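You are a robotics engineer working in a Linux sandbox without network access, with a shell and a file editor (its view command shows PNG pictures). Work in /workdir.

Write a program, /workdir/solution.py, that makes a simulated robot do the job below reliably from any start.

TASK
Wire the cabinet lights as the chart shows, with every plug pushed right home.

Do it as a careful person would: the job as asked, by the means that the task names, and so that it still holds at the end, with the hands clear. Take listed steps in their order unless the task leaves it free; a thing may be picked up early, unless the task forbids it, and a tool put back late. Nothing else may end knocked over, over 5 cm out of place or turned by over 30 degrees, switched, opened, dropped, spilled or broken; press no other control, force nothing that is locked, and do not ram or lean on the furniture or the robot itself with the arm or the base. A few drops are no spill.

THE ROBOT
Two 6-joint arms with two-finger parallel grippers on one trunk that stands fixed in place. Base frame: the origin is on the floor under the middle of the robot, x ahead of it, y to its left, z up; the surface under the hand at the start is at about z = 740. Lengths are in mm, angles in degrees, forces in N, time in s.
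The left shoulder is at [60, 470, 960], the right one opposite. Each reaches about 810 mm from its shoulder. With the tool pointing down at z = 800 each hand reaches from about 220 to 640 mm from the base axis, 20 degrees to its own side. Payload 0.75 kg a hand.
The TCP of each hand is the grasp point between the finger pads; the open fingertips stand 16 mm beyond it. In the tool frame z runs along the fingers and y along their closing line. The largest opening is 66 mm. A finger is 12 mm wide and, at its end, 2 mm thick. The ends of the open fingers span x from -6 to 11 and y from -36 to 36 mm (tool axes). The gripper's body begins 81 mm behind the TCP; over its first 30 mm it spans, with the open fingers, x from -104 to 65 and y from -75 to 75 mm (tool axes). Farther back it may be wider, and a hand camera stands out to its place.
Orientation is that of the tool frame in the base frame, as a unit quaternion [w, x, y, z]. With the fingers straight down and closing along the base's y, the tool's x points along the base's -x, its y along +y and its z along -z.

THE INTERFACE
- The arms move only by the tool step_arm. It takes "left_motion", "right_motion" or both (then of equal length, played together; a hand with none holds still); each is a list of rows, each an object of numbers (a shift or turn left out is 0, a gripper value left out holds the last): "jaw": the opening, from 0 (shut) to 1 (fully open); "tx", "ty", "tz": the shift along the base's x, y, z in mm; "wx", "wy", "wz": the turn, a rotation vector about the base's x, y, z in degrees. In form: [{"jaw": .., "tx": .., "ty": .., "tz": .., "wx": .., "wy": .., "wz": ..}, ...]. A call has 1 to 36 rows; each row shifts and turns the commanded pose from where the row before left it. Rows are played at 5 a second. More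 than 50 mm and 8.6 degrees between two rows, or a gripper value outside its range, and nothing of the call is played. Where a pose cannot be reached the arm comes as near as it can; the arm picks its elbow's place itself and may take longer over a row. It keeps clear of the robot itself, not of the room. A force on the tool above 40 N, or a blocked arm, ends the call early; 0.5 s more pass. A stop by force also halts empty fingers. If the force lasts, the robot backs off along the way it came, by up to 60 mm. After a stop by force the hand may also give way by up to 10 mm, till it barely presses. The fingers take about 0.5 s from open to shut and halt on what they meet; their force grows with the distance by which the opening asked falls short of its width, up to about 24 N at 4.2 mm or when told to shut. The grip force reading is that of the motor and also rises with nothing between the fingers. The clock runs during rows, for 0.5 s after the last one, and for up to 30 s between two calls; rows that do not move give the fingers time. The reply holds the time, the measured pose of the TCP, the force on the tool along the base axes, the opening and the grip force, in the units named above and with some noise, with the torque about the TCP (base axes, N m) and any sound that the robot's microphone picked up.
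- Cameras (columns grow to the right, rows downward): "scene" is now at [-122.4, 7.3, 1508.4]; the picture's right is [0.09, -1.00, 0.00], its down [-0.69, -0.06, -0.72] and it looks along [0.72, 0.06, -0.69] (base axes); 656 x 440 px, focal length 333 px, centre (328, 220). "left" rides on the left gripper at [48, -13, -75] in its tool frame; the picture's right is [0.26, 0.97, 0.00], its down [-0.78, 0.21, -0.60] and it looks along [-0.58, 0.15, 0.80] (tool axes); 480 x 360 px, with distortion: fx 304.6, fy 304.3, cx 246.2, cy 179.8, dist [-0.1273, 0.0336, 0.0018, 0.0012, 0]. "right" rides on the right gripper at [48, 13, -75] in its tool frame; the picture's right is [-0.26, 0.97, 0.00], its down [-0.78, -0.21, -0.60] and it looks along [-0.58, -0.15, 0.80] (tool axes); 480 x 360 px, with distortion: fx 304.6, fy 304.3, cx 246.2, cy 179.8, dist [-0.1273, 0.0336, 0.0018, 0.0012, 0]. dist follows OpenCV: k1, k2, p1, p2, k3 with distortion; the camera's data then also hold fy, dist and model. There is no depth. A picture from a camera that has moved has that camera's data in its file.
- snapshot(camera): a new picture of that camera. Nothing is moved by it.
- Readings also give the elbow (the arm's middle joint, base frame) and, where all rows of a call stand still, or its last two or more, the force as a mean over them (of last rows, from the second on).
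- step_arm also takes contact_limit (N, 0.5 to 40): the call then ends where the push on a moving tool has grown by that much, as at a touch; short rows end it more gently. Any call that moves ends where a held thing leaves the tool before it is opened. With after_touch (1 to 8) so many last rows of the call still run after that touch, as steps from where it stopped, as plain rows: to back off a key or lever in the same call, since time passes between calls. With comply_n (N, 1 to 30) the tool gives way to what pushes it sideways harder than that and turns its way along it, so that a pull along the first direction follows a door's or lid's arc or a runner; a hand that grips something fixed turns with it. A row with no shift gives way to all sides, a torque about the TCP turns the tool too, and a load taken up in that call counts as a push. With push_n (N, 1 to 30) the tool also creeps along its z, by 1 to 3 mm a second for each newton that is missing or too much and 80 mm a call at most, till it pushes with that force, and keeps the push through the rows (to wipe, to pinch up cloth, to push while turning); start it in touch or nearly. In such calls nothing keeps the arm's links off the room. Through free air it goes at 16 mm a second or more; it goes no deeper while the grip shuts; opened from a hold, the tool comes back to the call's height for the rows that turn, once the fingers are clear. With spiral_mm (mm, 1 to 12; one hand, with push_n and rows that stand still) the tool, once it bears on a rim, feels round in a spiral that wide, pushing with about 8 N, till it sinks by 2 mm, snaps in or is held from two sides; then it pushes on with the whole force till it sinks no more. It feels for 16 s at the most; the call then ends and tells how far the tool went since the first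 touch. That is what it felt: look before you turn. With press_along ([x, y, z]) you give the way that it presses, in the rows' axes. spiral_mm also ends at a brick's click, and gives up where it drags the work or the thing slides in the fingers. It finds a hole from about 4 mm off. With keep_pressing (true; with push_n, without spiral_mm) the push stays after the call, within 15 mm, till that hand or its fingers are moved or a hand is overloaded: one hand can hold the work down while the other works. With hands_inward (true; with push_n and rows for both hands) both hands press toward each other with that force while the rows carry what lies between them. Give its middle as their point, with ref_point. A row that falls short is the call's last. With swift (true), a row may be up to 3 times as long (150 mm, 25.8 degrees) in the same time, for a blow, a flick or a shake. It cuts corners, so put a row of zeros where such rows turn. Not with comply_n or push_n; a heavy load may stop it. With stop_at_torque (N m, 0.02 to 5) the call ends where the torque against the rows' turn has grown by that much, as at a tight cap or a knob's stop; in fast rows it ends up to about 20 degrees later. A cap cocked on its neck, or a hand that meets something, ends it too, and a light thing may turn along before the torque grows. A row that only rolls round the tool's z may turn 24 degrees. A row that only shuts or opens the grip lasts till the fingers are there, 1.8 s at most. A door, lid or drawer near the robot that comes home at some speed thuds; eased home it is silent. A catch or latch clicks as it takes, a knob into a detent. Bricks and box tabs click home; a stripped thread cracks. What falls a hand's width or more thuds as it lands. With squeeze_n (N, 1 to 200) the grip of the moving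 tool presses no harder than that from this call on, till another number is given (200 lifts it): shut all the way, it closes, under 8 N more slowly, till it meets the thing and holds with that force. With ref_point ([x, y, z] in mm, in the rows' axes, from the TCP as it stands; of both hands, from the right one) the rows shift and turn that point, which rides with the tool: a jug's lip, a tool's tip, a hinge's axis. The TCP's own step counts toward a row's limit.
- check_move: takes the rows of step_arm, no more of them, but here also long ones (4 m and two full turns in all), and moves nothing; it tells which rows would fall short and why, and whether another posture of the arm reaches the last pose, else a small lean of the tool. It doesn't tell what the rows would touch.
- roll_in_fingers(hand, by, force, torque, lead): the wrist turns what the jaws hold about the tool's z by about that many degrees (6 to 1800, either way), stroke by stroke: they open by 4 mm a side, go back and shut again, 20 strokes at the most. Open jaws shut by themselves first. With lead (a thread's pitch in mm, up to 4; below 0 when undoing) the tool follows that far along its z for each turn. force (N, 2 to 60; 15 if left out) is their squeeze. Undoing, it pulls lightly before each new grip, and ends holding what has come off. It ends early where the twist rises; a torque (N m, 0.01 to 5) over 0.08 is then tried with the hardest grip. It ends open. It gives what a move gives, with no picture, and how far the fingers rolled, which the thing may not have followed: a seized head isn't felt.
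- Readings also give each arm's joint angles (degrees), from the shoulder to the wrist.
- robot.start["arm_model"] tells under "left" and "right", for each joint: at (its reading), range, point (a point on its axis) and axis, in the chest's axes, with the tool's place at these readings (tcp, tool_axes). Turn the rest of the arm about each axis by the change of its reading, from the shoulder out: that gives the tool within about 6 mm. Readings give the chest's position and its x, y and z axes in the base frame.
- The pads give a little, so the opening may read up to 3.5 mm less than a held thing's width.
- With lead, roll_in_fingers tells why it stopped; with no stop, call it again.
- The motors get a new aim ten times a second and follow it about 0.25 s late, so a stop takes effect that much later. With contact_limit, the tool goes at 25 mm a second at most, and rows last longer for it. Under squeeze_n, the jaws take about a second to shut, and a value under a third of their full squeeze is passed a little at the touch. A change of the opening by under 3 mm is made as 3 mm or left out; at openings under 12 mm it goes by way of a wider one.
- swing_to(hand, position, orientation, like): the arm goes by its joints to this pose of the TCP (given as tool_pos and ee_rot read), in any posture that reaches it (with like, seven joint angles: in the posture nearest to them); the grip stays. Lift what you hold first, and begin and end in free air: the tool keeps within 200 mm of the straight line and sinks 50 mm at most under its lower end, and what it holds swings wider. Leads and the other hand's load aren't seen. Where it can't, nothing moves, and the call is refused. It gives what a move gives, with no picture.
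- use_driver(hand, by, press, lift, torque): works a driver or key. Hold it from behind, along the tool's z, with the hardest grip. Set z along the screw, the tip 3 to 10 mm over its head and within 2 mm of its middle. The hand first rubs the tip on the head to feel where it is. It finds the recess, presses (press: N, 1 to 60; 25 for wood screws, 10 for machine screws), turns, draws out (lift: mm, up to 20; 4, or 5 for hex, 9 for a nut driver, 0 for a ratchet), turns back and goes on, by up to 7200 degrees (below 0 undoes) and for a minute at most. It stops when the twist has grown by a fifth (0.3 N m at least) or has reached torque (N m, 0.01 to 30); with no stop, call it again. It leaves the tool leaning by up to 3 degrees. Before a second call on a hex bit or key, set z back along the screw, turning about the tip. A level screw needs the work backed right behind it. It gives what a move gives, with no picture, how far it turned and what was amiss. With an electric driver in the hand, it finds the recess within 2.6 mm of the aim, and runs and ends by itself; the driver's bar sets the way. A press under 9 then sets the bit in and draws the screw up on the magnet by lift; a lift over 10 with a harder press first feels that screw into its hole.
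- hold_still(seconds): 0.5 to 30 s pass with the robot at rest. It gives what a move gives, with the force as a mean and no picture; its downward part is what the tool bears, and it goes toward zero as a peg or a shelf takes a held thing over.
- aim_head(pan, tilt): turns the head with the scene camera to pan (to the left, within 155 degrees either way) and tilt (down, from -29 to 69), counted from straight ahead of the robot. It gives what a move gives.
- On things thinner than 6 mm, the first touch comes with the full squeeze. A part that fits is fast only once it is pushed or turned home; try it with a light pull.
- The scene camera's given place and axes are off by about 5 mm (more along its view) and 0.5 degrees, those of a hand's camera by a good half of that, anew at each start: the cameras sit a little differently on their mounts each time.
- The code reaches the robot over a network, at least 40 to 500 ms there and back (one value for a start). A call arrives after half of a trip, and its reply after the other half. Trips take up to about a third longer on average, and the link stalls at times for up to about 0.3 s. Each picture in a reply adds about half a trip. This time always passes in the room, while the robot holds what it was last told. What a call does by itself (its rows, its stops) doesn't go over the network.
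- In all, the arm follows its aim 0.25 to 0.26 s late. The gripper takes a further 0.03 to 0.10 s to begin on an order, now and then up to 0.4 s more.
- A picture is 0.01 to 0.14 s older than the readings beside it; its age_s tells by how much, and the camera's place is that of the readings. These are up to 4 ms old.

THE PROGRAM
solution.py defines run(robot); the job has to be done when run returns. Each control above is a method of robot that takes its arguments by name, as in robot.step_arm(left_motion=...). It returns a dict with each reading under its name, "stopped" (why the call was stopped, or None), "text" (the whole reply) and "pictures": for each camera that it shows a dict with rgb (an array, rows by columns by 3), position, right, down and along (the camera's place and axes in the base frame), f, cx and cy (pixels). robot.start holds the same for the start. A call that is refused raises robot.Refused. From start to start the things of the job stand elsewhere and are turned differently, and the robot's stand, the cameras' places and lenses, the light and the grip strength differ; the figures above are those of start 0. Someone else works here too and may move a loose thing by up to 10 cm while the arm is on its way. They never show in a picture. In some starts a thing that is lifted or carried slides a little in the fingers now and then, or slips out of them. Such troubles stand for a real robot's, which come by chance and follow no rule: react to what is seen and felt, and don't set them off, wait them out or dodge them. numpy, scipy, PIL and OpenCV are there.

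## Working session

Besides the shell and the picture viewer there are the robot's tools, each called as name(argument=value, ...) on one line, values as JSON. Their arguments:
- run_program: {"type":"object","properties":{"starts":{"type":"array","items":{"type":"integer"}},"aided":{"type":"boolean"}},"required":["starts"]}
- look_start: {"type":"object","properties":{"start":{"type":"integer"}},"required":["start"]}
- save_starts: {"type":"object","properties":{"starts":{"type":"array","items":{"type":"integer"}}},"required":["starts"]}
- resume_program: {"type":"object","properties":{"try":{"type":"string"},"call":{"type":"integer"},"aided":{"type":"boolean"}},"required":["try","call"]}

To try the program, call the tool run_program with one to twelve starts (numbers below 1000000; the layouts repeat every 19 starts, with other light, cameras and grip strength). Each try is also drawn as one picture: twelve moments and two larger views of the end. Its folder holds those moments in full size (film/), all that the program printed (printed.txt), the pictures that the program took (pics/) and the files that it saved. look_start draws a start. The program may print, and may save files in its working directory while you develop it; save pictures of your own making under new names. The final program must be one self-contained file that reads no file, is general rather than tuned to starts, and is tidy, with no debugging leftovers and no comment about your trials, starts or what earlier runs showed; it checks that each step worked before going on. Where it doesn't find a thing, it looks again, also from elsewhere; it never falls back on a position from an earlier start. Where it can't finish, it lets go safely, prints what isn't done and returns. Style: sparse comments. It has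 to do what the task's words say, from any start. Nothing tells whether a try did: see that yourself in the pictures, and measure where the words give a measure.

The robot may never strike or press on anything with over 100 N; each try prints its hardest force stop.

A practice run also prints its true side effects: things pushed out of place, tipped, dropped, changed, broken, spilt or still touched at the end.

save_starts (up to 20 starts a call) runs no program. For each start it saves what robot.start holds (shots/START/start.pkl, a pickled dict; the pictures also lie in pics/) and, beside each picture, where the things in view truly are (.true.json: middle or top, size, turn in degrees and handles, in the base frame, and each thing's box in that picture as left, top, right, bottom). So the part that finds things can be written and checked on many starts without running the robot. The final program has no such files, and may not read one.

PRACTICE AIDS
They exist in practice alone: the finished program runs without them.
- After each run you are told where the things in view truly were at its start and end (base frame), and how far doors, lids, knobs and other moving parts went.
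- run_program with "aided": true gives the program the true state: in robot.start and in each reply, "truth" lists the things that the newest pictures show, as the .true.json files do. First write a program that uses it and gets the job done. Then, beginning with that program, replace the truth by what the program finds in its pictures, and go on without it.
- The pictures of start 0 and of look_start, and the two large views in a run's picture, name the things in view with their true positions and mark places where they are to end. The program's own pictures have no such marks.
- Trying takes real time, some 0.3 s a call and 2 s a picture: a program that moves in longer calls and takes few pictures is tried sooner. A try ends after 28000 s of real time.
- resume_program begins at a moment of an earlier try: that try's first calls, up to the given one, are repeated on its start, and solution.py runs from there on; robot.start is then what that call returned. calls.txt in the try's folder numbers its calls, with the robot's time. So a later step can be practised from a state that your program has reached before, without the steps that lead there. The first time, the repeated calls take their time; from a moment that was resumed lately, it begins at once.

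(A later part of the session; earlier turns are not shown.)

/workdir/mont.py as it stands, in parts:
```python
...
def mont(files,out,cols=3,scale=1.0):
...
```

View /workdir/v/a.png

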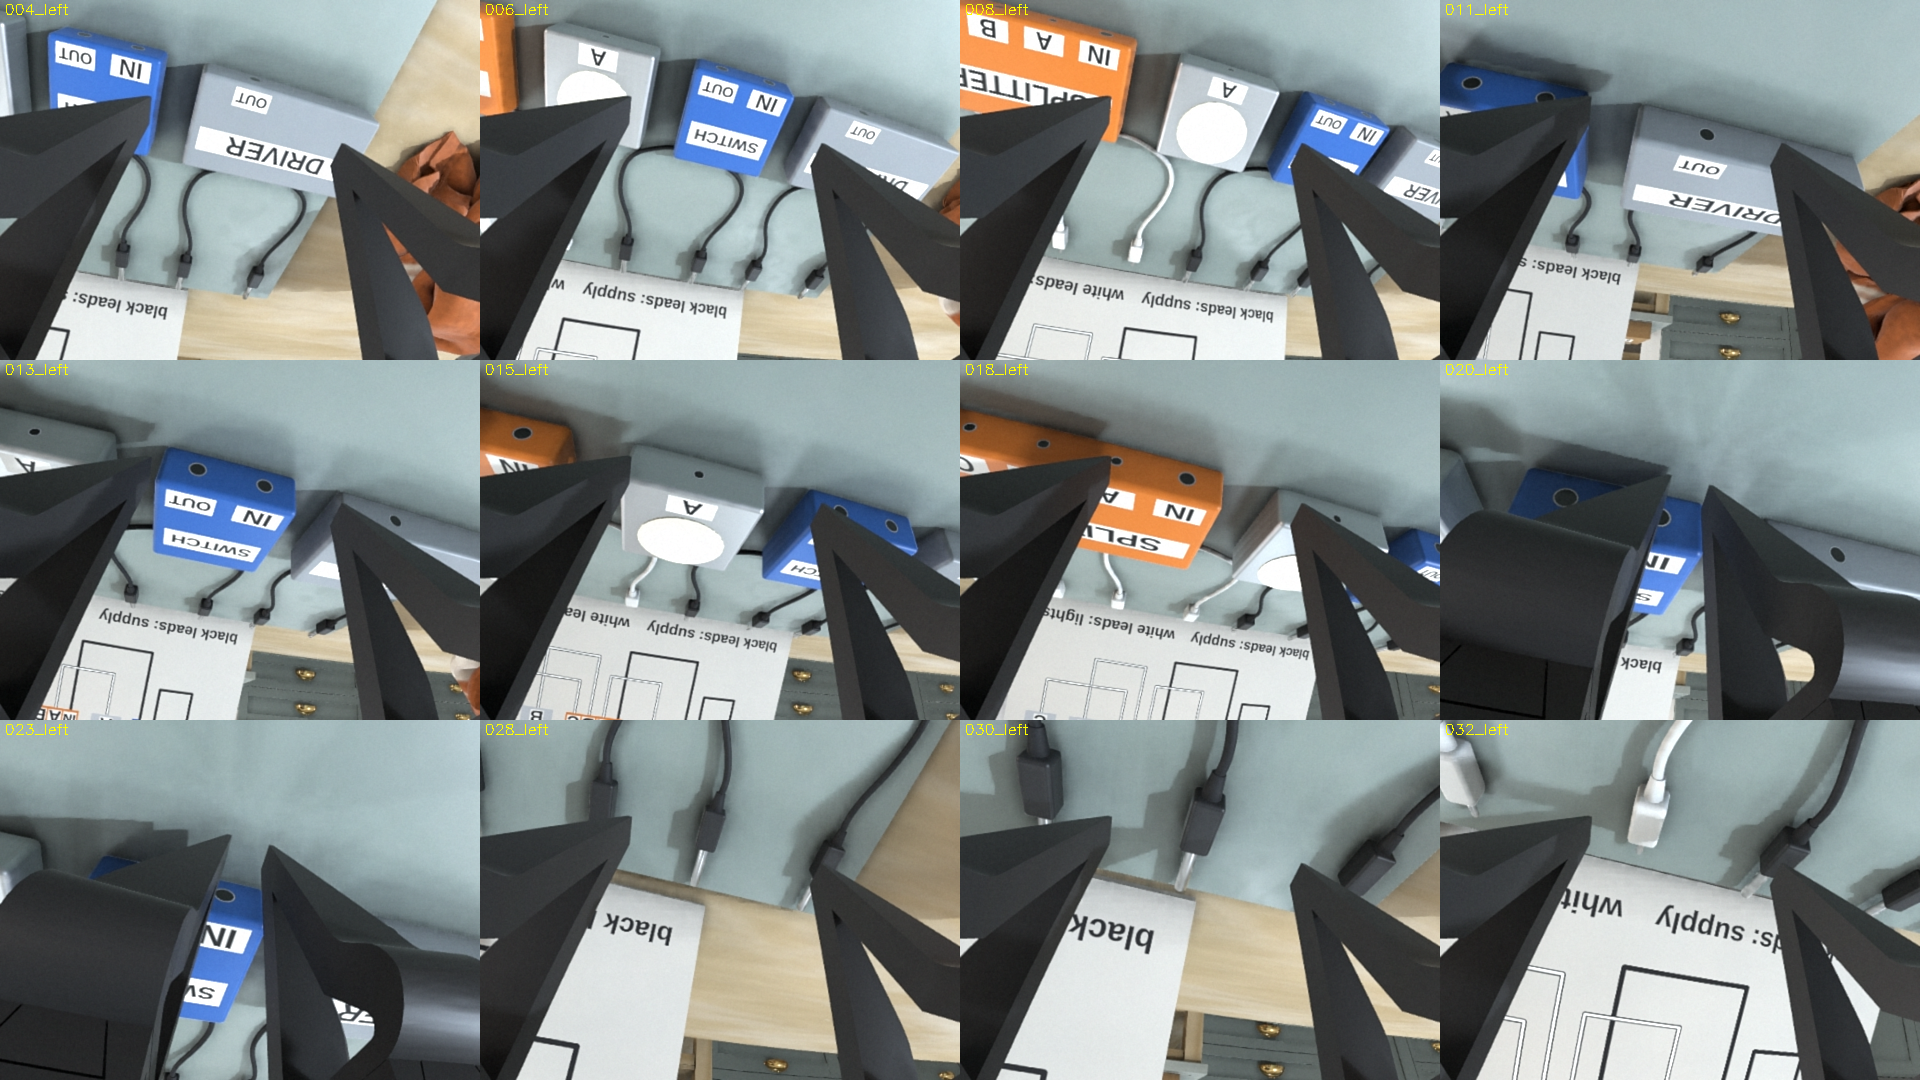

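View /workdir/v/b.png

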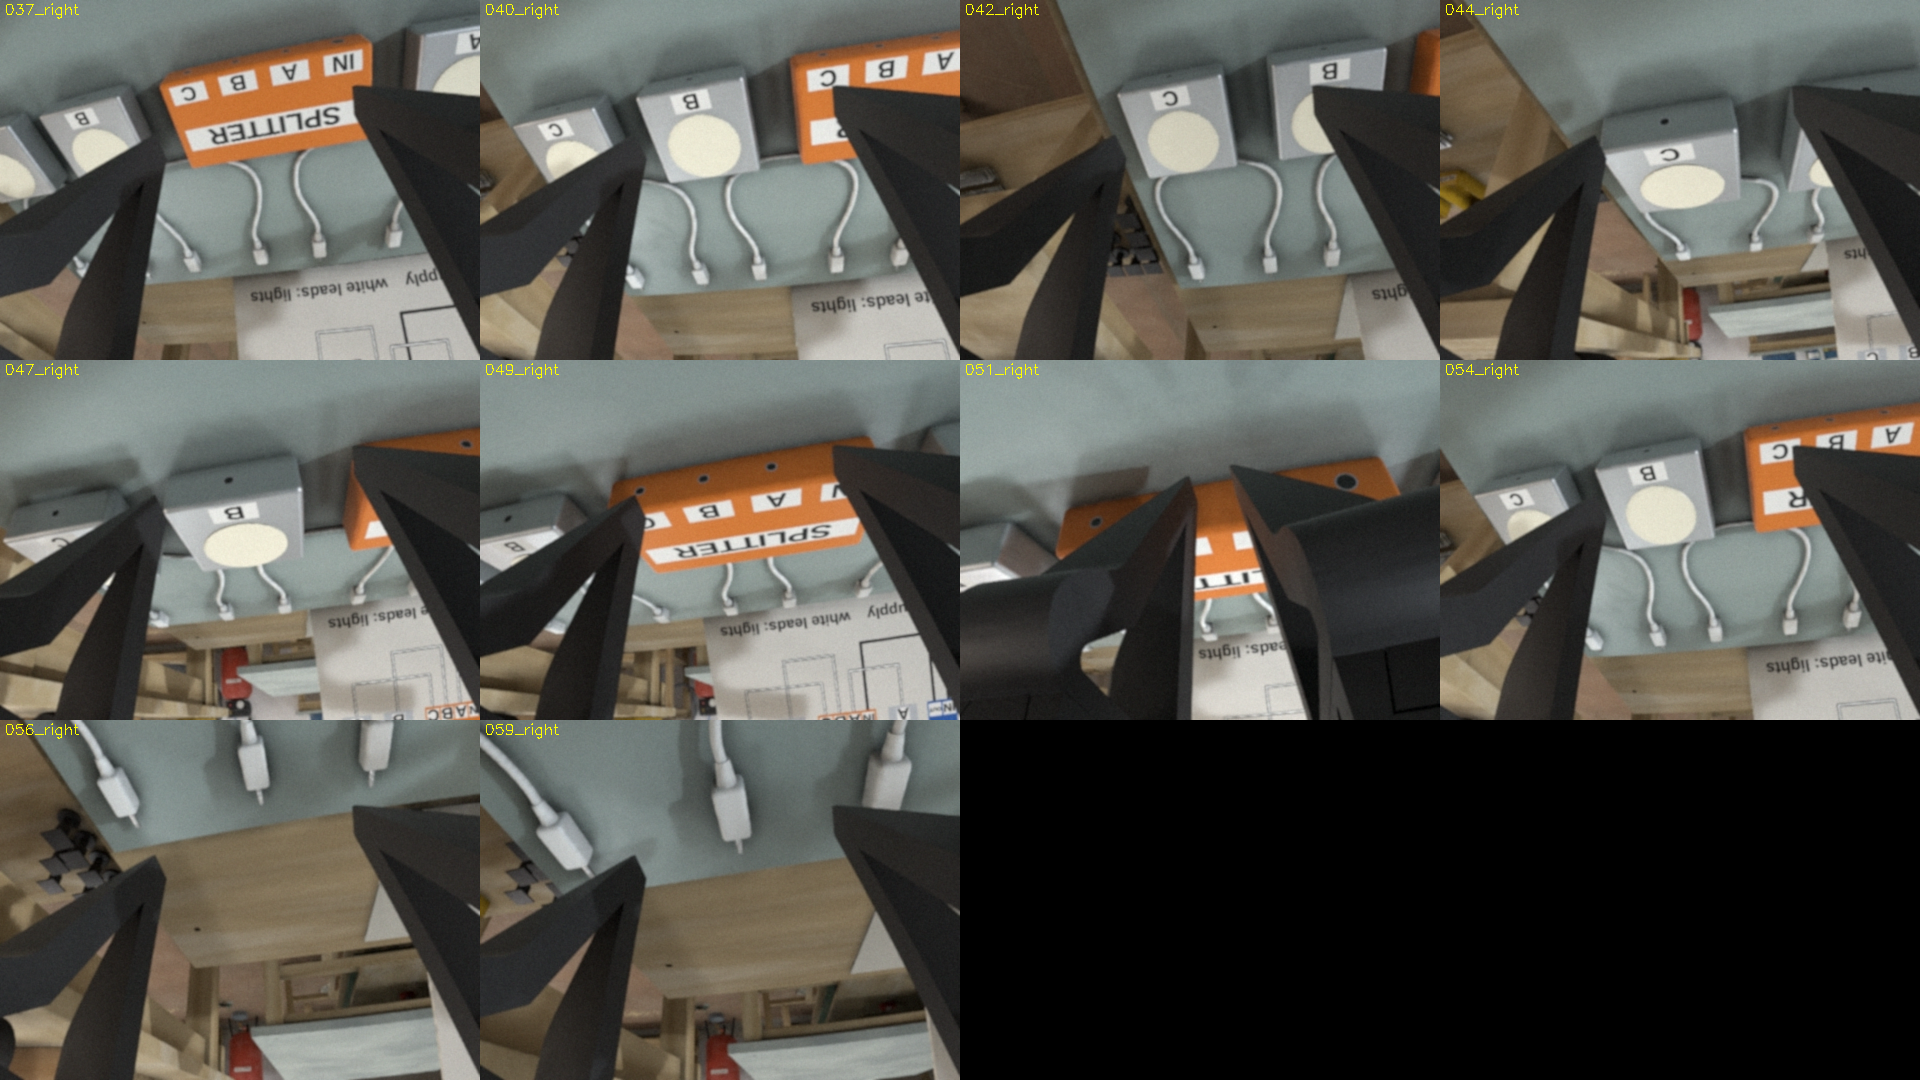

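```bash
cd /workdir; cat > dev.py <<'EOF'
import json,cv2,numpy as np,glob,pickle
from scipy.spatial.transform import Rotation as Rot
def load(path):
    d=json.load(open(path[:-4]+'.json'))
    d={k:(np.array(v) if isinstance(v,list) else v) for k,v in d.items()}
    d['rgb']=cv2.imread(path)[:,:,::-1].copy()
    return d
def pose(d):
    R=Rot.from_matrix(np.c_[d['right'],d['down'],d['along']]).as_matrix()
    return R,np.array(d['position'],float)
def proj(d,P,Rt=None):
    R,t=Rt if Rt is not None else pose(d)
    q=(P-t)@R
    x=q[...,0]/q[...,2];y=q[...,1]/q[...,2]
    if 'dist' in d:
        k1,k2,p1,p2,k3=d['dist'];r2=x*x+y*y;k=1+k1*r2+k2*r2*r2
        x,y=x*k+2*p1*x*y+p2*(r2+2*x*x),y*k+p1*(r2+2*y*y)+2*p2*x*y
    return np.stack([d['f']*x+d['cx'],d.get('fy',d['f'])*y+d['cy']],-1)
def top(d,z,x0,x1,y0,y1,s=2,Rt=None):
    xs=np.arange(x1,x0,-1/s);ys=np.arange(y1,y0,-1/s)
    X,Y=np.meshgrid(xs,ys,indexing='ij')
    uv=proj(d,np.stack([X,Y,0*X+z],-1),Rt).astype(np.float32)
    return cv2.remap(d['rgb'][:,:,::-1],uv[...,0],uv[...,1],cv2.INTER_CUBIC)
def grid(im,x1,y1,s,step=20):
    im=im.copy()
    for y in range(-1000,1000,step):
        c=int((y1-y)*s)
        if 0<=c<im.shape[1]:
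            cv2.line(im,(c,0),(c,8),(0,0,255),1)
            if y%(2*step)==0: cv2.putText(im,str(y),(c-10,20),0,0.4,(0,0,255),1)
    for x in range(-1000,1000,step):
        r=int((x1-x)*s)
        if 0<=r<im.shape[0]:
            cv2.line(im,(0,r),(8,r),(0,0,255),1);cv2.putText(im,str(x),(10,r+4),0,0.4,(0,0,255),1)
    return im
EOF
python3 -c "
from dev import *
o=[]
for f in ['000_scene','000_left','000_right','004_left','006_left','008_left','037_right','040_right']:
    d=load('runs/002_start0/pics/'+f+'.png')
    o.append(grid(top(d,784,345,435,-320,440,2.4),435,440,2.4))
cv2.imwrite('v/a.png',np.vstack(o))
"
```

```text
(no output)
```

View /workdir/v/a.png

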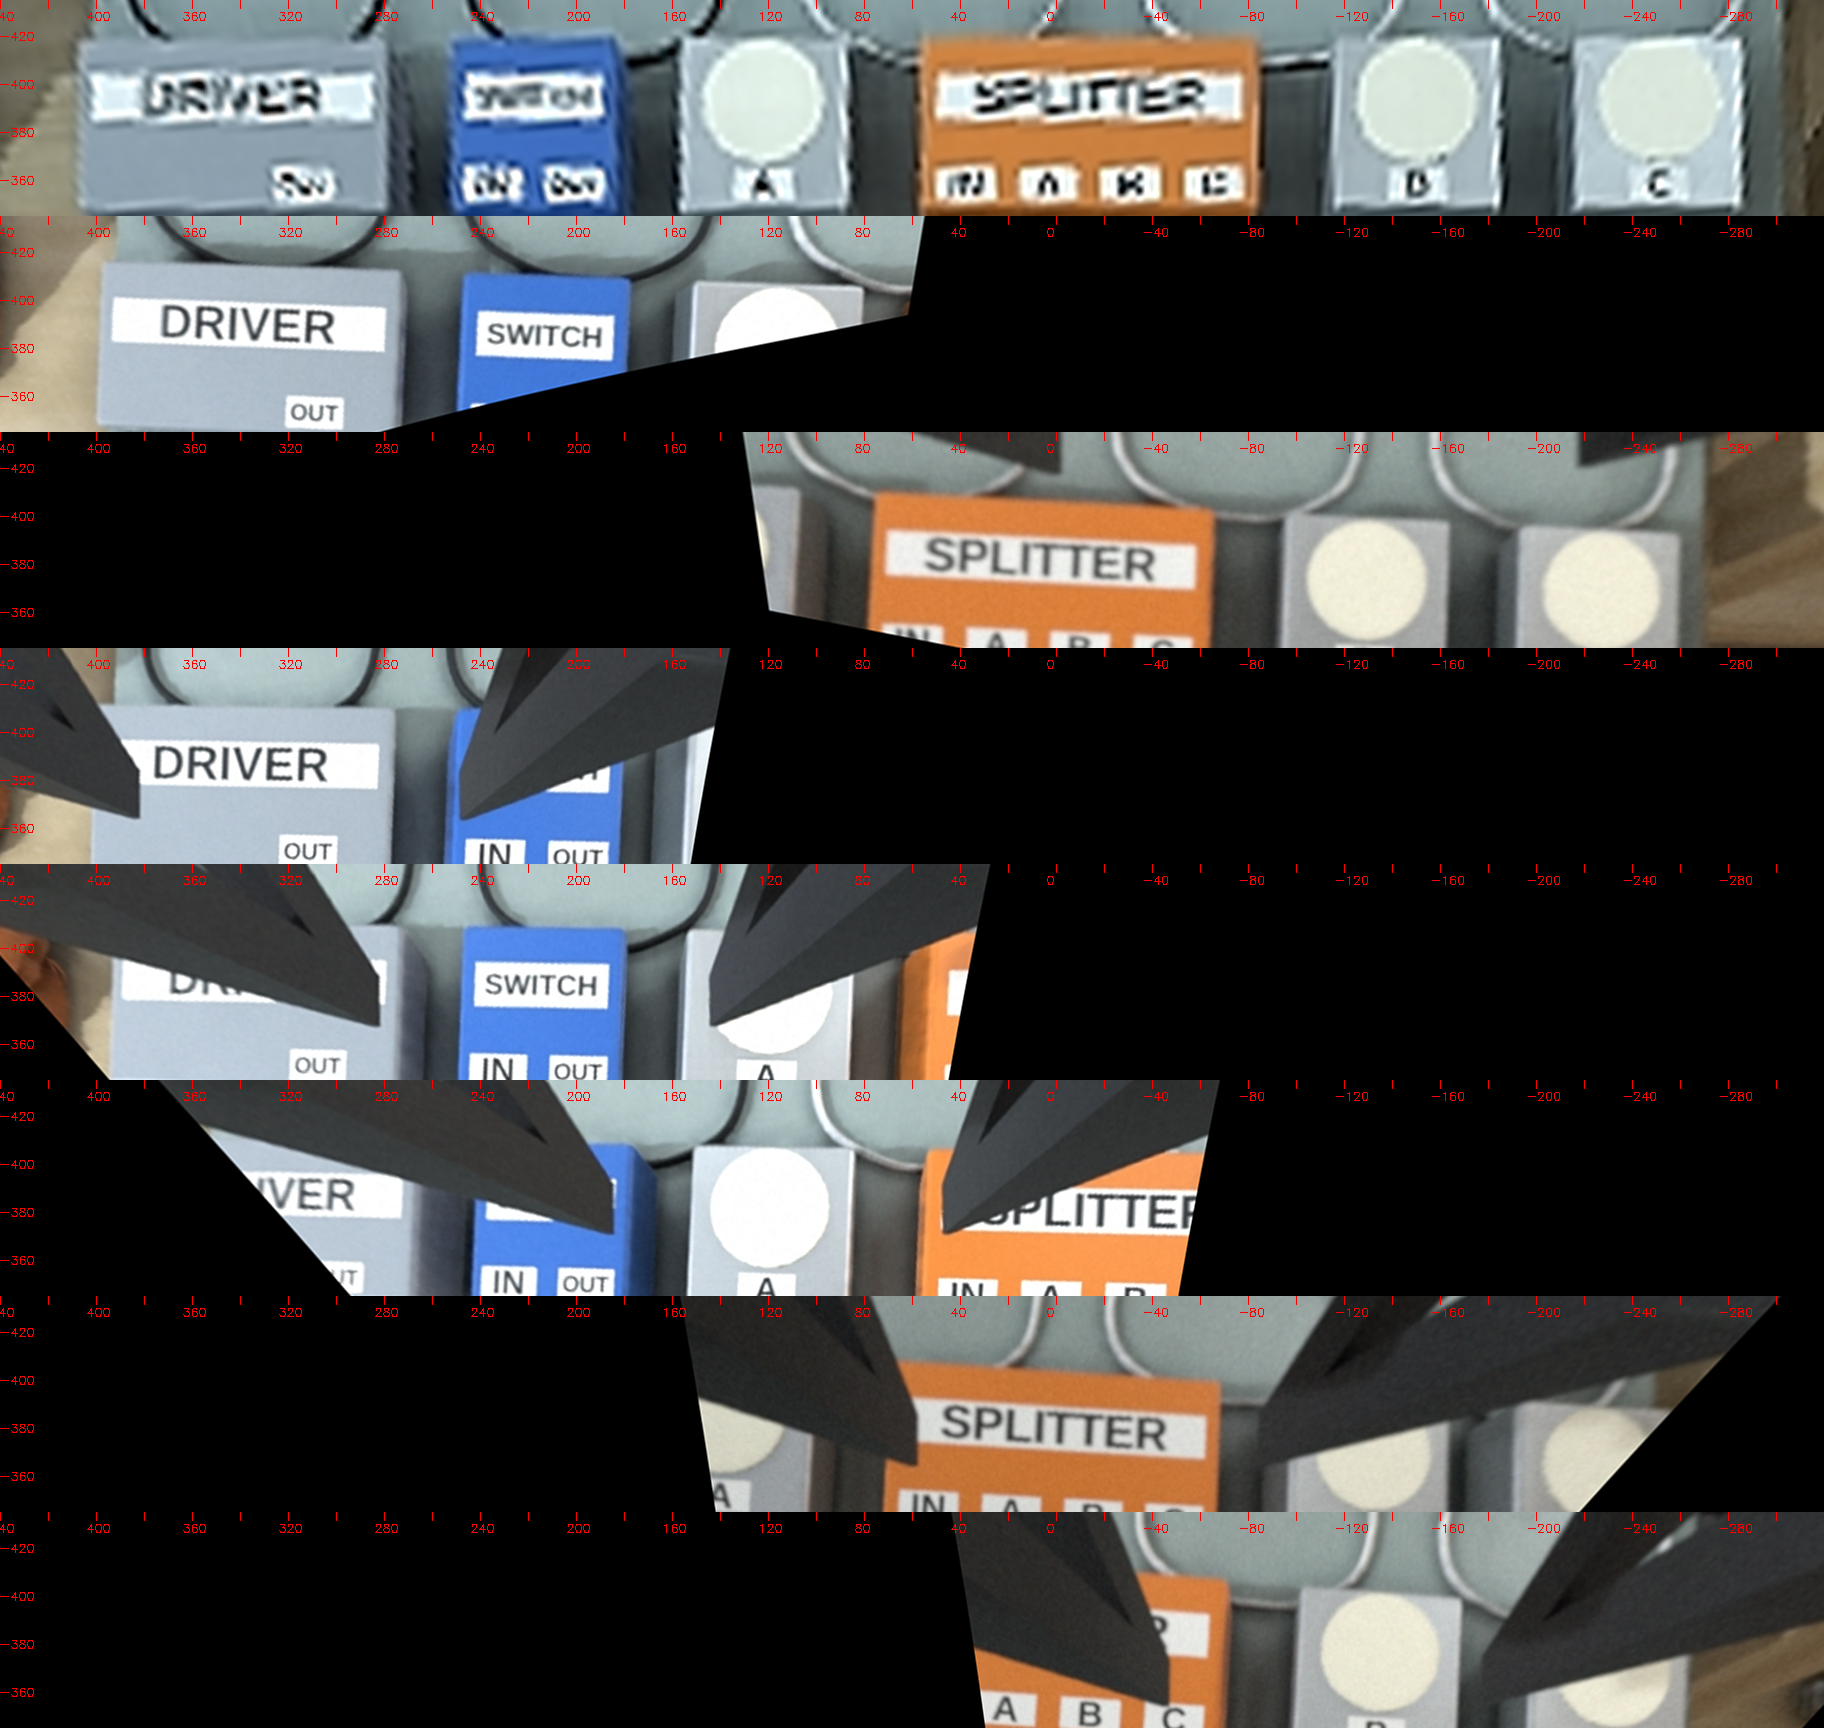

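```bash
cd /workdir; cat > fitmodel.py <<'EOF'
from dev import *
from scipy.optimize import least_squares
from scipy import sparse
import sys
# panel frame: origin at panel centre, z absolute
P0=dict(xf=-55.,xb=15.,top=783.,zh=771.,
 dl=345.,dr=221.,sl=191.,sr=123.,al=94.,ar=26.,pl=-4.,pr=-142.,bl=-174.,br=-242.,cl=-274.,cr=-342.,
 h0=252.,h1=174.,h2=140.,h3=60.,h4=-23.,h5=-57.,h6=-91.,h7=-125.,h8=-208.,h9=-308.,
 lw=12.,lx0=-50.5,lx1=-37.5,nx0=-16.5,nx1=2.5,nm=5.,nms=5.,nmp=5.,dx=-10.,rr=25.,rb=3.4,rs=2.0,lz=783.3,dz=784.)
names=list(P0)
BOX=['d','s','a','p','b','c']
HB=[0,1,1,2,3,3,3,3,4,5]
def seg(a,b,step,m):
    a=np.array(a,float);b=np.array(b,float)
    return a,b
def model(p):
    out=[]
    def line(a,b,n,kind,inward,m=0.12):
        a=np.array(a,float);b=np.array(b,float)
        t=np.linspace(m,1-m,n)[:,None]
        for q in a+(b-a)*t: out.append((q,np.array(inward,float),kind))
    def rect(x0,x1,y0,y1,z,nx,ny,kind):
        line((x0,y0,z),(x0,y1,z),ny,kind,(1,0,0));line((x1,y0,z),(x1,y1,z),ny,kind,(-1,0,0))
        line((x0,y0,z),(x1,y0,z),nx,kind,(0,1,0),.2);line((x0,y1,z),(x1,y1,z),nx,kind,(0,-1,0),.2)
    for i,b in enumerate(BOX):
        l,r=p[b+'l'],p[b+'r']
        if b in 'dsp':
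            m=p[{'d':'nm','s':'nms','p':'nmp'}[b]]
            rect(p['nx0'],p['nx1'],r+m,l-m,p['lz'],4,20 if b!='s' else 10,0)
        else:
            for a in np.arange(0,6.28,0.25):
                u=np.array([np.cos(a),np.sin(a),0]);out.append((np.array([p['dx'],(l+r)/2,p['dz']])+p['rr']*u,-u,0))
        # silhouettes of rounded edges
        z=p['top']-0.7;e=0.7
        line((p['xb']-e,r,z),(p['xb']-e,l,z),12,2,(-1,0,0))
        line((p['xf'],l-e,z),(p['xb'],l-e,z),10,3,(0,-1,0));line((p['xf'],r+e,z),(p['xb'],r+e,z),10,3,(0,1,0))
        line((p['xf']+e,r,758+e),(p['xf']+e,l,758+e),12,4,(0,0,1))
    for k in range(10):
        y=p['h%d'%k]
        rect(p['lx0'],p['lx1'],y-p['lw'],y+p['lw'],p['lz'],3,6,0)
        r=p['rb'] if k in(0,1,2,4) else p['rs']
        for a in np.arange(0,6.28,0.52):
            u=np.array([0,np.cos(a),np.sin(a)]);out.append((np.array([p['xf'],y,p['zh']])+r*u,-u,1))
    return np.array([o[0] for o in out]),np.array([o[1] for o in out]),np.array([o[2] for o in out])
def samp(im,uv): 
    uv=uv.astype(np.float32);return cv2.remap(im,uv[...,0],uv[...,1],cv2.INTER_LINEAR)
def search(d,Rt,P,N,K,rng):
    im=d['f32'];R,t=Rt
    uv=proj(d,P,Rt)
    # tangent in 3d
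    up=np.where((K==1)[:,None]|(K==4)[:,None],np.array([-1.,0,0]),np.array([0,0,1.]))
    T=np.cross(up,N);tt=proj(d,P+0.1*T,Rt)-uv;nn=proj(d,P+0.1*N,Rt)-uv
    tt/=np.linalg.norm(tt,axis=1)[:,None];n=np.c_[-tt[:,1],tt[:,0]];n*=np.sign((n*nn).sum(1))[:,None]
    q=(P-t)@R
    ok=(q[:,2]>20)&(np.hypot(q[:,0],q[:,1])<1.2*q[:,2])&(uv[:,0]>4)&(uv[:,0]<im.shape[1]-4)&(uv[:,1]>4)&(uv[:,1]<im.shape[0]-4)
    v=t-P;v/=np.linalg.norm(v,axis=1)[:,None]
    ok&=(v*up).sum(1)>0.3
    ok&=~((K==3)&((v*N).sum(1)<0.05))
    ok&=samp(d['mask'],uv[None])[0]<0.01
    s=np.arange(-rng-1,rng+1.01,0.5)
    pr=sum(samp(im,uv[:,None]+s[None,:,None]*n[:,None]+k*tt[:,None]) for k in(-.7,0,.7))/3
    g3=pr[:,2:]-pr[:,:-2];s=s[1:-1]
    g=np.where((K==0)[:,None],g3.sum(2)/1.7,np.where((K==1)[:,None],-g3.sum(2)/1.7,np.linalg.norm(g3,axis=2)))
    j=np.argmax(g*(1-0.4*(s/rng)**2),1);j=np.clip(j,1,len(s)-2);i=np.arange(len(P))
    a,b,c=g[i,j-1],g[i,j],g[i,j+1];off=s[j]+0.5*np.clip(0.5*(a-c)/np.minimum(a-2*b+c,-1e-6),-1,1)
    ok&=b>8
    return ok,uv+off[:,None]*n,n
def upd(Rt,x): return Rot.from_rotvec(x[:3]).as_matrix()@Rt[0],Rt[1]+x[3:]
def track(d,Rt,M,rngs=(14,10,7,5,3,3)):
    P,N,K=M
    for rng in rngs:
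        ok,m,n=search(d,Rt,P,N,K,rng)
        if rng>5: ok&=K!=1
        f=lambda x:np.r_[((proj(d,P[ok],upd(Rt,x))-m[ok])*n[ok]).sum(1),x[:3]*20,x[3:]/10]
        r=least_squares(f,np.zeros(6),loss='cauchy',f_scale=max(rng/6,.5),x_scale=[.005]*3+[1]*3)
        Rt=upd(Rt,r.x)
    return Rt,ok.sum(),np.median(abs(r.fun))
def template(p,s):
    im=np.zeros((int(110*s),int(760*s),3),np.float32);im[:]=(130,150,150)
    def R(x0,x1,y0,y1,c): im[int((35-x1)*s):int((35-x0)*s),int((380-y1)*s):int((380-y0)*s)]=c
    R(p['xf'],p['xb'],p['cr'],p['dl'],(80,85,85))
    for b,c in zip(BOX,[(135,150,170),(30,80,190),(170,175,185),(215,120,45),(170,175,185),(170,175,185)]):
        R(p['xf'],p['xb'],p[b+'r'],p[b+'l'],c)
        if b in 'dsp': R(p['nx0'],p['nx1'],p[b+'r']+5,p[b+'l']-5,(200,200,200))
        else: cv2.circle(im,(int((380-(p[b+'r']+p[b+'l'])/2)*s),int((35-p['dx'])*s)),int(25*s),(235,235,220),-1)
    for k in range(10): R(p['lx0'],p['lx1'],p['h%d'%k]-12,p['h%d'%k]+12,(200,200,200))
    return im
def hp(im,v,sg): 
    return (im-cv2.GaussianBlur(im*v,(0,0),sg)/(cv2.GaussianBlur(v,(0,0),sg)[...,None]+1e-6))*v
def coarse(d,Rt):
    s=.5;T=template(P0,s);T=hp(T,np.ones_like(T[...,:1]),5);best=(-1e30,)
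    for a in np.arange(-6,6.1,1.5):
        Rz=Rot.from_euler('z',a,degrees=True).as_matrix();r2=(Rz@Rt[0],Rt[1])
        X,Y=np.meshgrid(np.arange(35+40,-75-40,-1/s),np.arange(380+40,-380-40,-1/s),indexing='ij')
        W=np.stack([X,Y,0*X+783],-1);uv=proj(d,W,r2);q=(W-r2[1])@r2[0]
        v=((samp(1-d['mask'],uv)>.99)&(q[...,2]>0)&(np.hypot(q[...,0],q[...,1])<1.2*q[...,2])).astype(np.float32)[...,None]
        c=cv2.matchTemplate(hp(samp(d['f32'],uv),v,5),T,cv2.TM_CCORR)
        i,j=np.unravel_index(c.argmax(),c.shape)
        if c.max()>best[0]: best=(c.max(),(r2[0],r2[1]+np.array([i/s-40,j/s-40,0])))
    return best[1]
def prep(f,org):
    d=load(f);d['f32']=d['rgb'].astype(np.float32);d['name']=f
    if 'dist' in d:
        m=(cv2.GaussianBlur(d['rgb'].max(2),(0,0),1.5)<75).astype(np.uint8)
        m=cv2.morphologyEx(m,cv2.MORPH_OPEN,np.ones((9,9),np.uint8))
        n,l=cv2.connectedComponents(m);keep=set(l[-1])|set(l[200:,0])|set(l[200:,-1]);keep.discard(0)
        d['mask']=cv2.dilate(np.isin(l,list(keep)).astype(np.uint8),np.ones((13,13),np.uint8)).astype(np.float32)
    else: d['mask']=np.zeros(d['rgb'].shape[:2],np.float32)
    R,t=pose(d);d['Rt0']=(R,t-np.array([org[0],org[1],0]))
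    return d
def draw(d,Rt,M,sc=2):
    im=cv2.resize(d['rgb'][:,:,::-1],None,fx=sc,fy=sc,interpolation=cv2.INTER_CUBIC)
    ok,m,n=search(d,Rt,*M,3)
    for u in proj(d,M[0],Rt)[ok]: cv2.circle(im,tuple(((u+.5)*sc*16-8).astype(int)),16,(0,0,255),-1,cv2.LINE_AA,4)
    return im
if __name__=='__main__':
    D=[prep('runs/002_start0/pics/%s.png'%f,(403,60)) for f in '004_left 006_left 008_left 011_left 013_left 015_left 018_left 025_left 037_right 040_right 042_right 044_right 047_right 049_right 054_right 061_right 035_left'.split()]
    for i in range(19):
        if i in(6,14): continue
        t=json.load(open(f'shots/{i}/pics/000_scene.true.json'))['things'];b=[x for x in t if x['name']=='black plug'][0]['centre']
        org=(b[0]-159,b[1]-330)
        D.append(prep(f'shots/{i}/pics/000_scene.png',org))
        if i in (4,9,11,12,15): D+= [prep(f'shots/{i}/pics/000_{c}.png',org) for c in('left','right')]
    p=dict(P0);M=model(p)
    for d in D:
        d['Rt']=coarse(d,d['Rt0']) if 'dist' in d else d['Rt0']
        d['Rt'],n,e=track(d,d['Rt'],M,(14,10,7,5,3,3) if 'dist' in d else (4,3,2))
    free=[k for k in names if k not in('dz',)]
    for it in range(5):
        M=model(p);S=[search(d,d['Rt'],*M,3 if 'dist' in d else 2) for d in D]
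        def f(x):
            pp=dict(p);pp.update(zip(free,x[:len(free)]));P=model(pp)[0];o=[]
            for k,(d,(ok,m,n)) in enumerate(zip(D,S)):
                Rt=upd(d['Rt'],x[len(free)+6*k:][:6])
                o.append(((proj(d,P[ok],Rt)-m[ok])*n[ok]).sum(1)*(1 if 'dist' in d else .5))
            o.append([(pp['dl']+pp['cr'])*20,(pp['xf']+55)*20,(pp['lz']-pp['top']-.3)*3,(pp['dl']-pp['cr']-684)*20])
            return np.concatenate(o)
        x0=np.r_[[p[k] for k in free],np.zeros(6*len(D))]
        Sp=sparse.lil_matrix((len(f(x0)),len(x0)));Sp[:,:len(free)]=1;a=0
        for k,(ok,m,n) in enumerate(S): Sp[a:a+ok.sum(),len(free)+6*k:len(free)+6*k+6]=1;a+=ok.sum()
        from scipy.optimize._numdiff import approx_derivative
        x=x0
        for _ in range(4):
            r=f(x);J=approx_derivative(f,x,'2-point',abs_step=1e-5,sparsity=Sp.tocsr()).toarray();w=1/(1+(r/.4)**2);w[-4:]=1
            x=x-np.linalg.solve(J.T@(J*w[:,None])+1e-3*np.eye(len(x)),J.T@(w*r))
        p.update(zip(free,x[:len(free)]))
        for k,d in enumerate(D): d['Rt']=upd(d['Rt'],x[len(free)+6*k:][:6])
        print(it,np.median(abs(r)),{k:round(float(v),2) for k,v in p.items()},flush=True)
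    for d in D:
        R,t=d['Rt'];R0,t0=d['Rt0']
        print(d['name'],(t-t0).round(1),Rot.from_matrix(R@R0.T).as_rotvec(degrees=True).round(2))
    from mont import mont
    mont([draw(d,d['Rt'],model(p))[:460] for d in [D[i] for i in (0,2,3,4,5,6,11,13)]],'v/a.png',2)
EOF
time python3 fitmodel.py
```

```text
0 0.141089903217833 {'xf': -55.0, 'xb': 16.12, 'top': 782.62, 'zh': 769.92, 'dl': 342.0, 'dr': 213.9, 'sl': 189.18, 'sr': 119.51, 'al': 95.03, 'ar': 25.46, 'pl': -4.07, 'pr': -143.45, 'bl': -172.58, 'br': -242.74, 'cl': -272.19, 'cr': -342.0, 'h0': 248.34, 'h1': 171.27, 'h2': 137.59, 'h3': 60.28, 'h4': -23.04, 'h5': -56.8, 'h6': -90.57, 'h7': -124.37, 'h8': -207.84, 'h9': -307.3, 'lw': 12.1, 'lx0': -51.54, 'lx1': -38.07, 'nx0': -18.27, 'nx1': 0.21, 'nm': 6.63, 'nms': 6.85, 'nmp': 6.95, 'dx': -10.97, 'rr': 24.76, 'rb': 3.46, 'rs': 2.0, 'lz': 783.08, 'dz': 784.0}
1 0.13471907979771633 {'xf': -55.0, 'xb': 16.44, 'top': 782.43, 'zh': 769.83, 'dl': 342.0, 'dr': 213.25, 'sl': 188.95, 'sr': 119.13, 'al': 94.85, 'ar': 25.19, 'pl': -4.21, 'pr': -143.61, 'bl': -172.54, 'br': -242.79, 'cl': -271.94, 'cr': -342.0, 'h0': 248.05, 'h1': 170.94, 'h2': 137.27, 'h3': 60.08, 'h4': -23.22, 'h5': -56.97, 'h6': -90.69, 'h7': -124.48, 'h8': -207.84, 'h9': -307.2, 'lw': 12.09, 'lx0': -51.55, 'lx1': -38.08, 'nx0': -18.3, 'nx1': 0.12, 'nm': 6.86, 'nms': 6.95, 'nmp': 7.05, 'dx': -11.07, 'rr': 24.72, 'rb': 3.43, 'rs': 1.99, 'lz': 783.01, 'dz': 784.0}
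2 0.13447081464452504 {'xf': -55.0, 'xb': 16.45, 'top': 782.41, 'zh': 769.82, 'dl': 342.0, 'dr': 213.15, 'sl': 188.94, 'sr': 119.11, 'al': 94.86, 'ar': 25.19, 'pl': -4.19, 'pr': -143.59, 'bl': -172.51, 'br': -242.78, 'cl': -271.89, 'cr': -342.0, 'h0': 248.02, 'h1': 170.92, 'h2': 137.26, 'h3': 60.08, 'h4': -23.21, 'h5': -56.94, 'h6': -90.67, 'h7': -124.45, 'h8': -207.81, 'h9': -307.17, 'lw': 12.09, 'lx0': -51.57, 'lx1': -38.1, 'nx0': -18.32, 'nx1': 0.1, 'nm': 6.91, 'nms': 6.95, 'nmp': 7.05, 'dx': -11.08, 'rr': 24.72, 'rb': 3.43, 'rs': 1.99, 'lz': 783.01, 'dz': 784.0}
3 0.13288464182009835 {'xf': -55.0, 'xb': 16.44, 'top': 782.42, 'zh': 769.81, 'dl': 342.0, 'dr': 213.11, 'sl': 188.93, 'sr': 119.1, 'al': 94.85, 'ar': 25.17, 'pl': -4.22, 'pr': -143.59, 'bl': -172.52, 'br': -242.78, 'cl': -271.89, 'cr': -342.0, 'h0': 248.03, 'h1': 170.92, 'h2': 137.25, 'h3': 60.06, 'h4': -23.22, 'h5': -56.96, 'h6': -90.68, 'h7': -124.46, 'h8': -207.82, 'h9': -307.18, 'lw': 12.09, 'lx0': -51.57, 'lx1': -38.11, 'nx0': -18.32, 'nx1': 0.08, 'nm': 6.92, 'nms': 6.95, 'nmp': 7.05, 'dx': -11.08, 'rr': 24.72, 'rb': 3.43, 'rs': 1.99, 'lz': 783.02, 'dz': 784.0}
4 0.13040052458786358 {'xf': -55.0, 'xb': 16.44, 'top': 782.42, 'zh': 769.81, 'dl': 342.0, 'dr': 213.05, 'sl': 188.88, 'sr': 119.05, 'al': 94.78, 'ar': 25.11, 'pl': -4.27, 'pr': -143.63, 'bl': -172.54, 'br': -242.79, 'cl': -271.91, 'cr': -342.0, 'h0': 248.01, 'h1': 170.87, 'h2': 137.2, 'h3': 59.99, 'h4': -23.28, 'h5': -57.01, 'h6': -90.71, 'h7': -124.48, 'h8': -207.83, 'h9': -307.18, 'lw': 12.09, 'lx0': -51.58, 'lx1': -38.11, 'nx0': -18.33, 'nx1': 0.08, 'nm': 6.93, 'nms': 6.95, 'nmp': 7.06, 'dx': -11.08, 'rr': 24.72, 'rb': 3.42, 'rs': 1.99, 'lz': 783.02, 'dz': 784.0}
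runs/002_start0/pics/004_left.png [ 10.2 -12.2  -1.4] [1.84 0.46 1.99]
runs/002_start0/pics/006_left.png [ 11.2 -11.   -1.9] [1.96 0.2  2.12]
runs/002_start0/pics/008_left.png [ 10.9 -10.7  -2. ] [ 2.14 -0.19  2.34]
runs/002_start0/pics/011_left.png [  5.1  -7.5 -17.2] [-0.59 -6.78  1.  ]
runs/002_start0/pics/013_left.png [ 13.9 -12.1  -2.2] [ 0.95 -0.86  2.17]
runs/002_start0/pics/015_left.png [ 13.4 -11.   -2.2] [ 0.87 -1.03  2.21]
runs/002_start0/pics/018_left.png [ 13.1 -10.4  -2.2] [ 0.83 -1.08  2.45]
runs/002_start0/pics/025_left.png [ 10.5 -11.5  -1.9] [1.99 0.12 2.02]
runs/002_start0/pics/037_right.png [  9.1 -12.1  -5.7] [-1.94 -1.58  2.53]
runs/002_start0/pics/040_right.png [  8.6 -12.4  -5.1] [-1.95 -1.46  3.11]
runs/002_start0/pics/042_right.png [  9.2 -12.7  -3.9] [-1.86 -1.05  3.5 ]
runs/002_start0/pics/044_right.png [ 10.  -10.7  -1. ] [-2.11 -0.71  3.64]
runs/002_start0/pics/047_right.png [  9.7 -11.5  -2.6] [-2.02 -1.36  3.51]
runs/002_start0/pics/049_right.png [  9.2 -12.3  -3.1] [-2.02 -1.67  3.06]
runs/002_start0/pics/054_right.png [  8.5 -12.1  -5.2] [-1.99 -1.57  3.09]
runs/002_start0/pics/061_right.png [ 30.5 -16.   -5.2] [-0.9   4.45  3.38]
runs/002_start0/pics/035_left.png [-57.5  36.2 -34. ] [ -8.7  -13.31  -1.5 ]
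shots/0/pics/000_scene.png [18.4 -2.1 -5.9] [0.12 0.85 0.02]
shots/1/pics/000_scene.png [32.9 -5.9 -2. ] [-0.35  1.69 -0.06]
shots/2/pics/000_scene.png [37.5 -8.5  1.3] [0.08 1.81 0.15]
shots/3/pics/000_scene.png [34.5 -5.8 15.3] [-0.75  1.92  0.11]
shots/4/pics/000_scene.png [ 20.6 -23.3  -6.9] [0.65 0.85 0.28]
shots/4/pics/000_left.png [  5.3 -10.9  -6. ] [ 2.09 -1.43 -2.45]
shots/4/pics/000_right.png [ 3.8 -0.9 -6.4] [ 0.1  -1.44  0.57]
shots/5/pics/000_scene.png [38.9 -6.5  0.6] [-0.18  2.58 -0.07]
shots/7/pics/000_scene.png [29.3 -5.7 -2. ] [-0.08  0.88  0.23]
shots/8/pics/000_scene.png [45.2 -7.9 29.7] [0.38 3.04 0.09]
shots/9/pics/000_scene.png [34.9 -4.4 12.4] [ 0.1   1.5  -0.01]
shots/9/pics/000_left.png [  8.8 -18.4  -8.7] [ 5.31 -4.22 -2.14]
shots/9/pics/000_right.png [12.6 -7.8 -2.5] [2.19 1.23 1.66]
shots/10/pics/000_scene.png [-233.8  -26.7 -268.3] [  0.71 -23.81   1.3 ]
shots/11/pics/000_scene.png [19.1 -2.9  5.2] [-0.14  0.51 -0.17]
shots/11/pics/000_left.png [  6.9 -15.8  -5.3] [-1.29 -1.02  0.62]
shots/11/pics/000_right.png [ 19.2 -15.    2.5] [0.15 4.1  0.76]
shots/12/pics/000_scene.png [37.7 -8.4 12.1] [-0.22  2.32  0.41]
shots/12/pics/000_left.png [10.2 -1.8 -4.9] [ 3.03  0.54 -4.5 ]
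shots/12/pics/000_right.png [12.4 -9.5 -6.7] [ 0.98 -0.02 -1.72]
shots/13/pics/000_scene.png [23.8 -4.5 -0.8] [-0.27  0.66  0.2 ]
shots/15/pics/000_scene.png [40.4 -8.4 28.9] [ 0.6   2.83 -0.22]
shots/15/pics/000_left.png [ 3.7 -7.1  1.6] [-3.57  0.33 -1.73]
shots/15/pics/000_right.png [12.6 -5.  -4.8] [-2.3  -0.91  0.24]
shots/16/pics/000_scene.png [24.6 -7.  18.7] [-0.14  1.43  0.16]
shots/17/pics/000_scene.png [33.  -8.3  4.9] [0.13 1.39 0.11]
shots/18/pics/000_scene.png [ 42.1 -11.    5.7] [0.08 1.79 0.67]/workdir/fitmodel.py:46: RuntimeWarning: overflow encountered in cast
  uv=uv.astype(np.float32);return cv2.remap(im,uv[...,0],uv[...,1],cv2.INTER_LINEAR)

real	0m18.439s
user	0m19.368s
sys	0m1.381s
```

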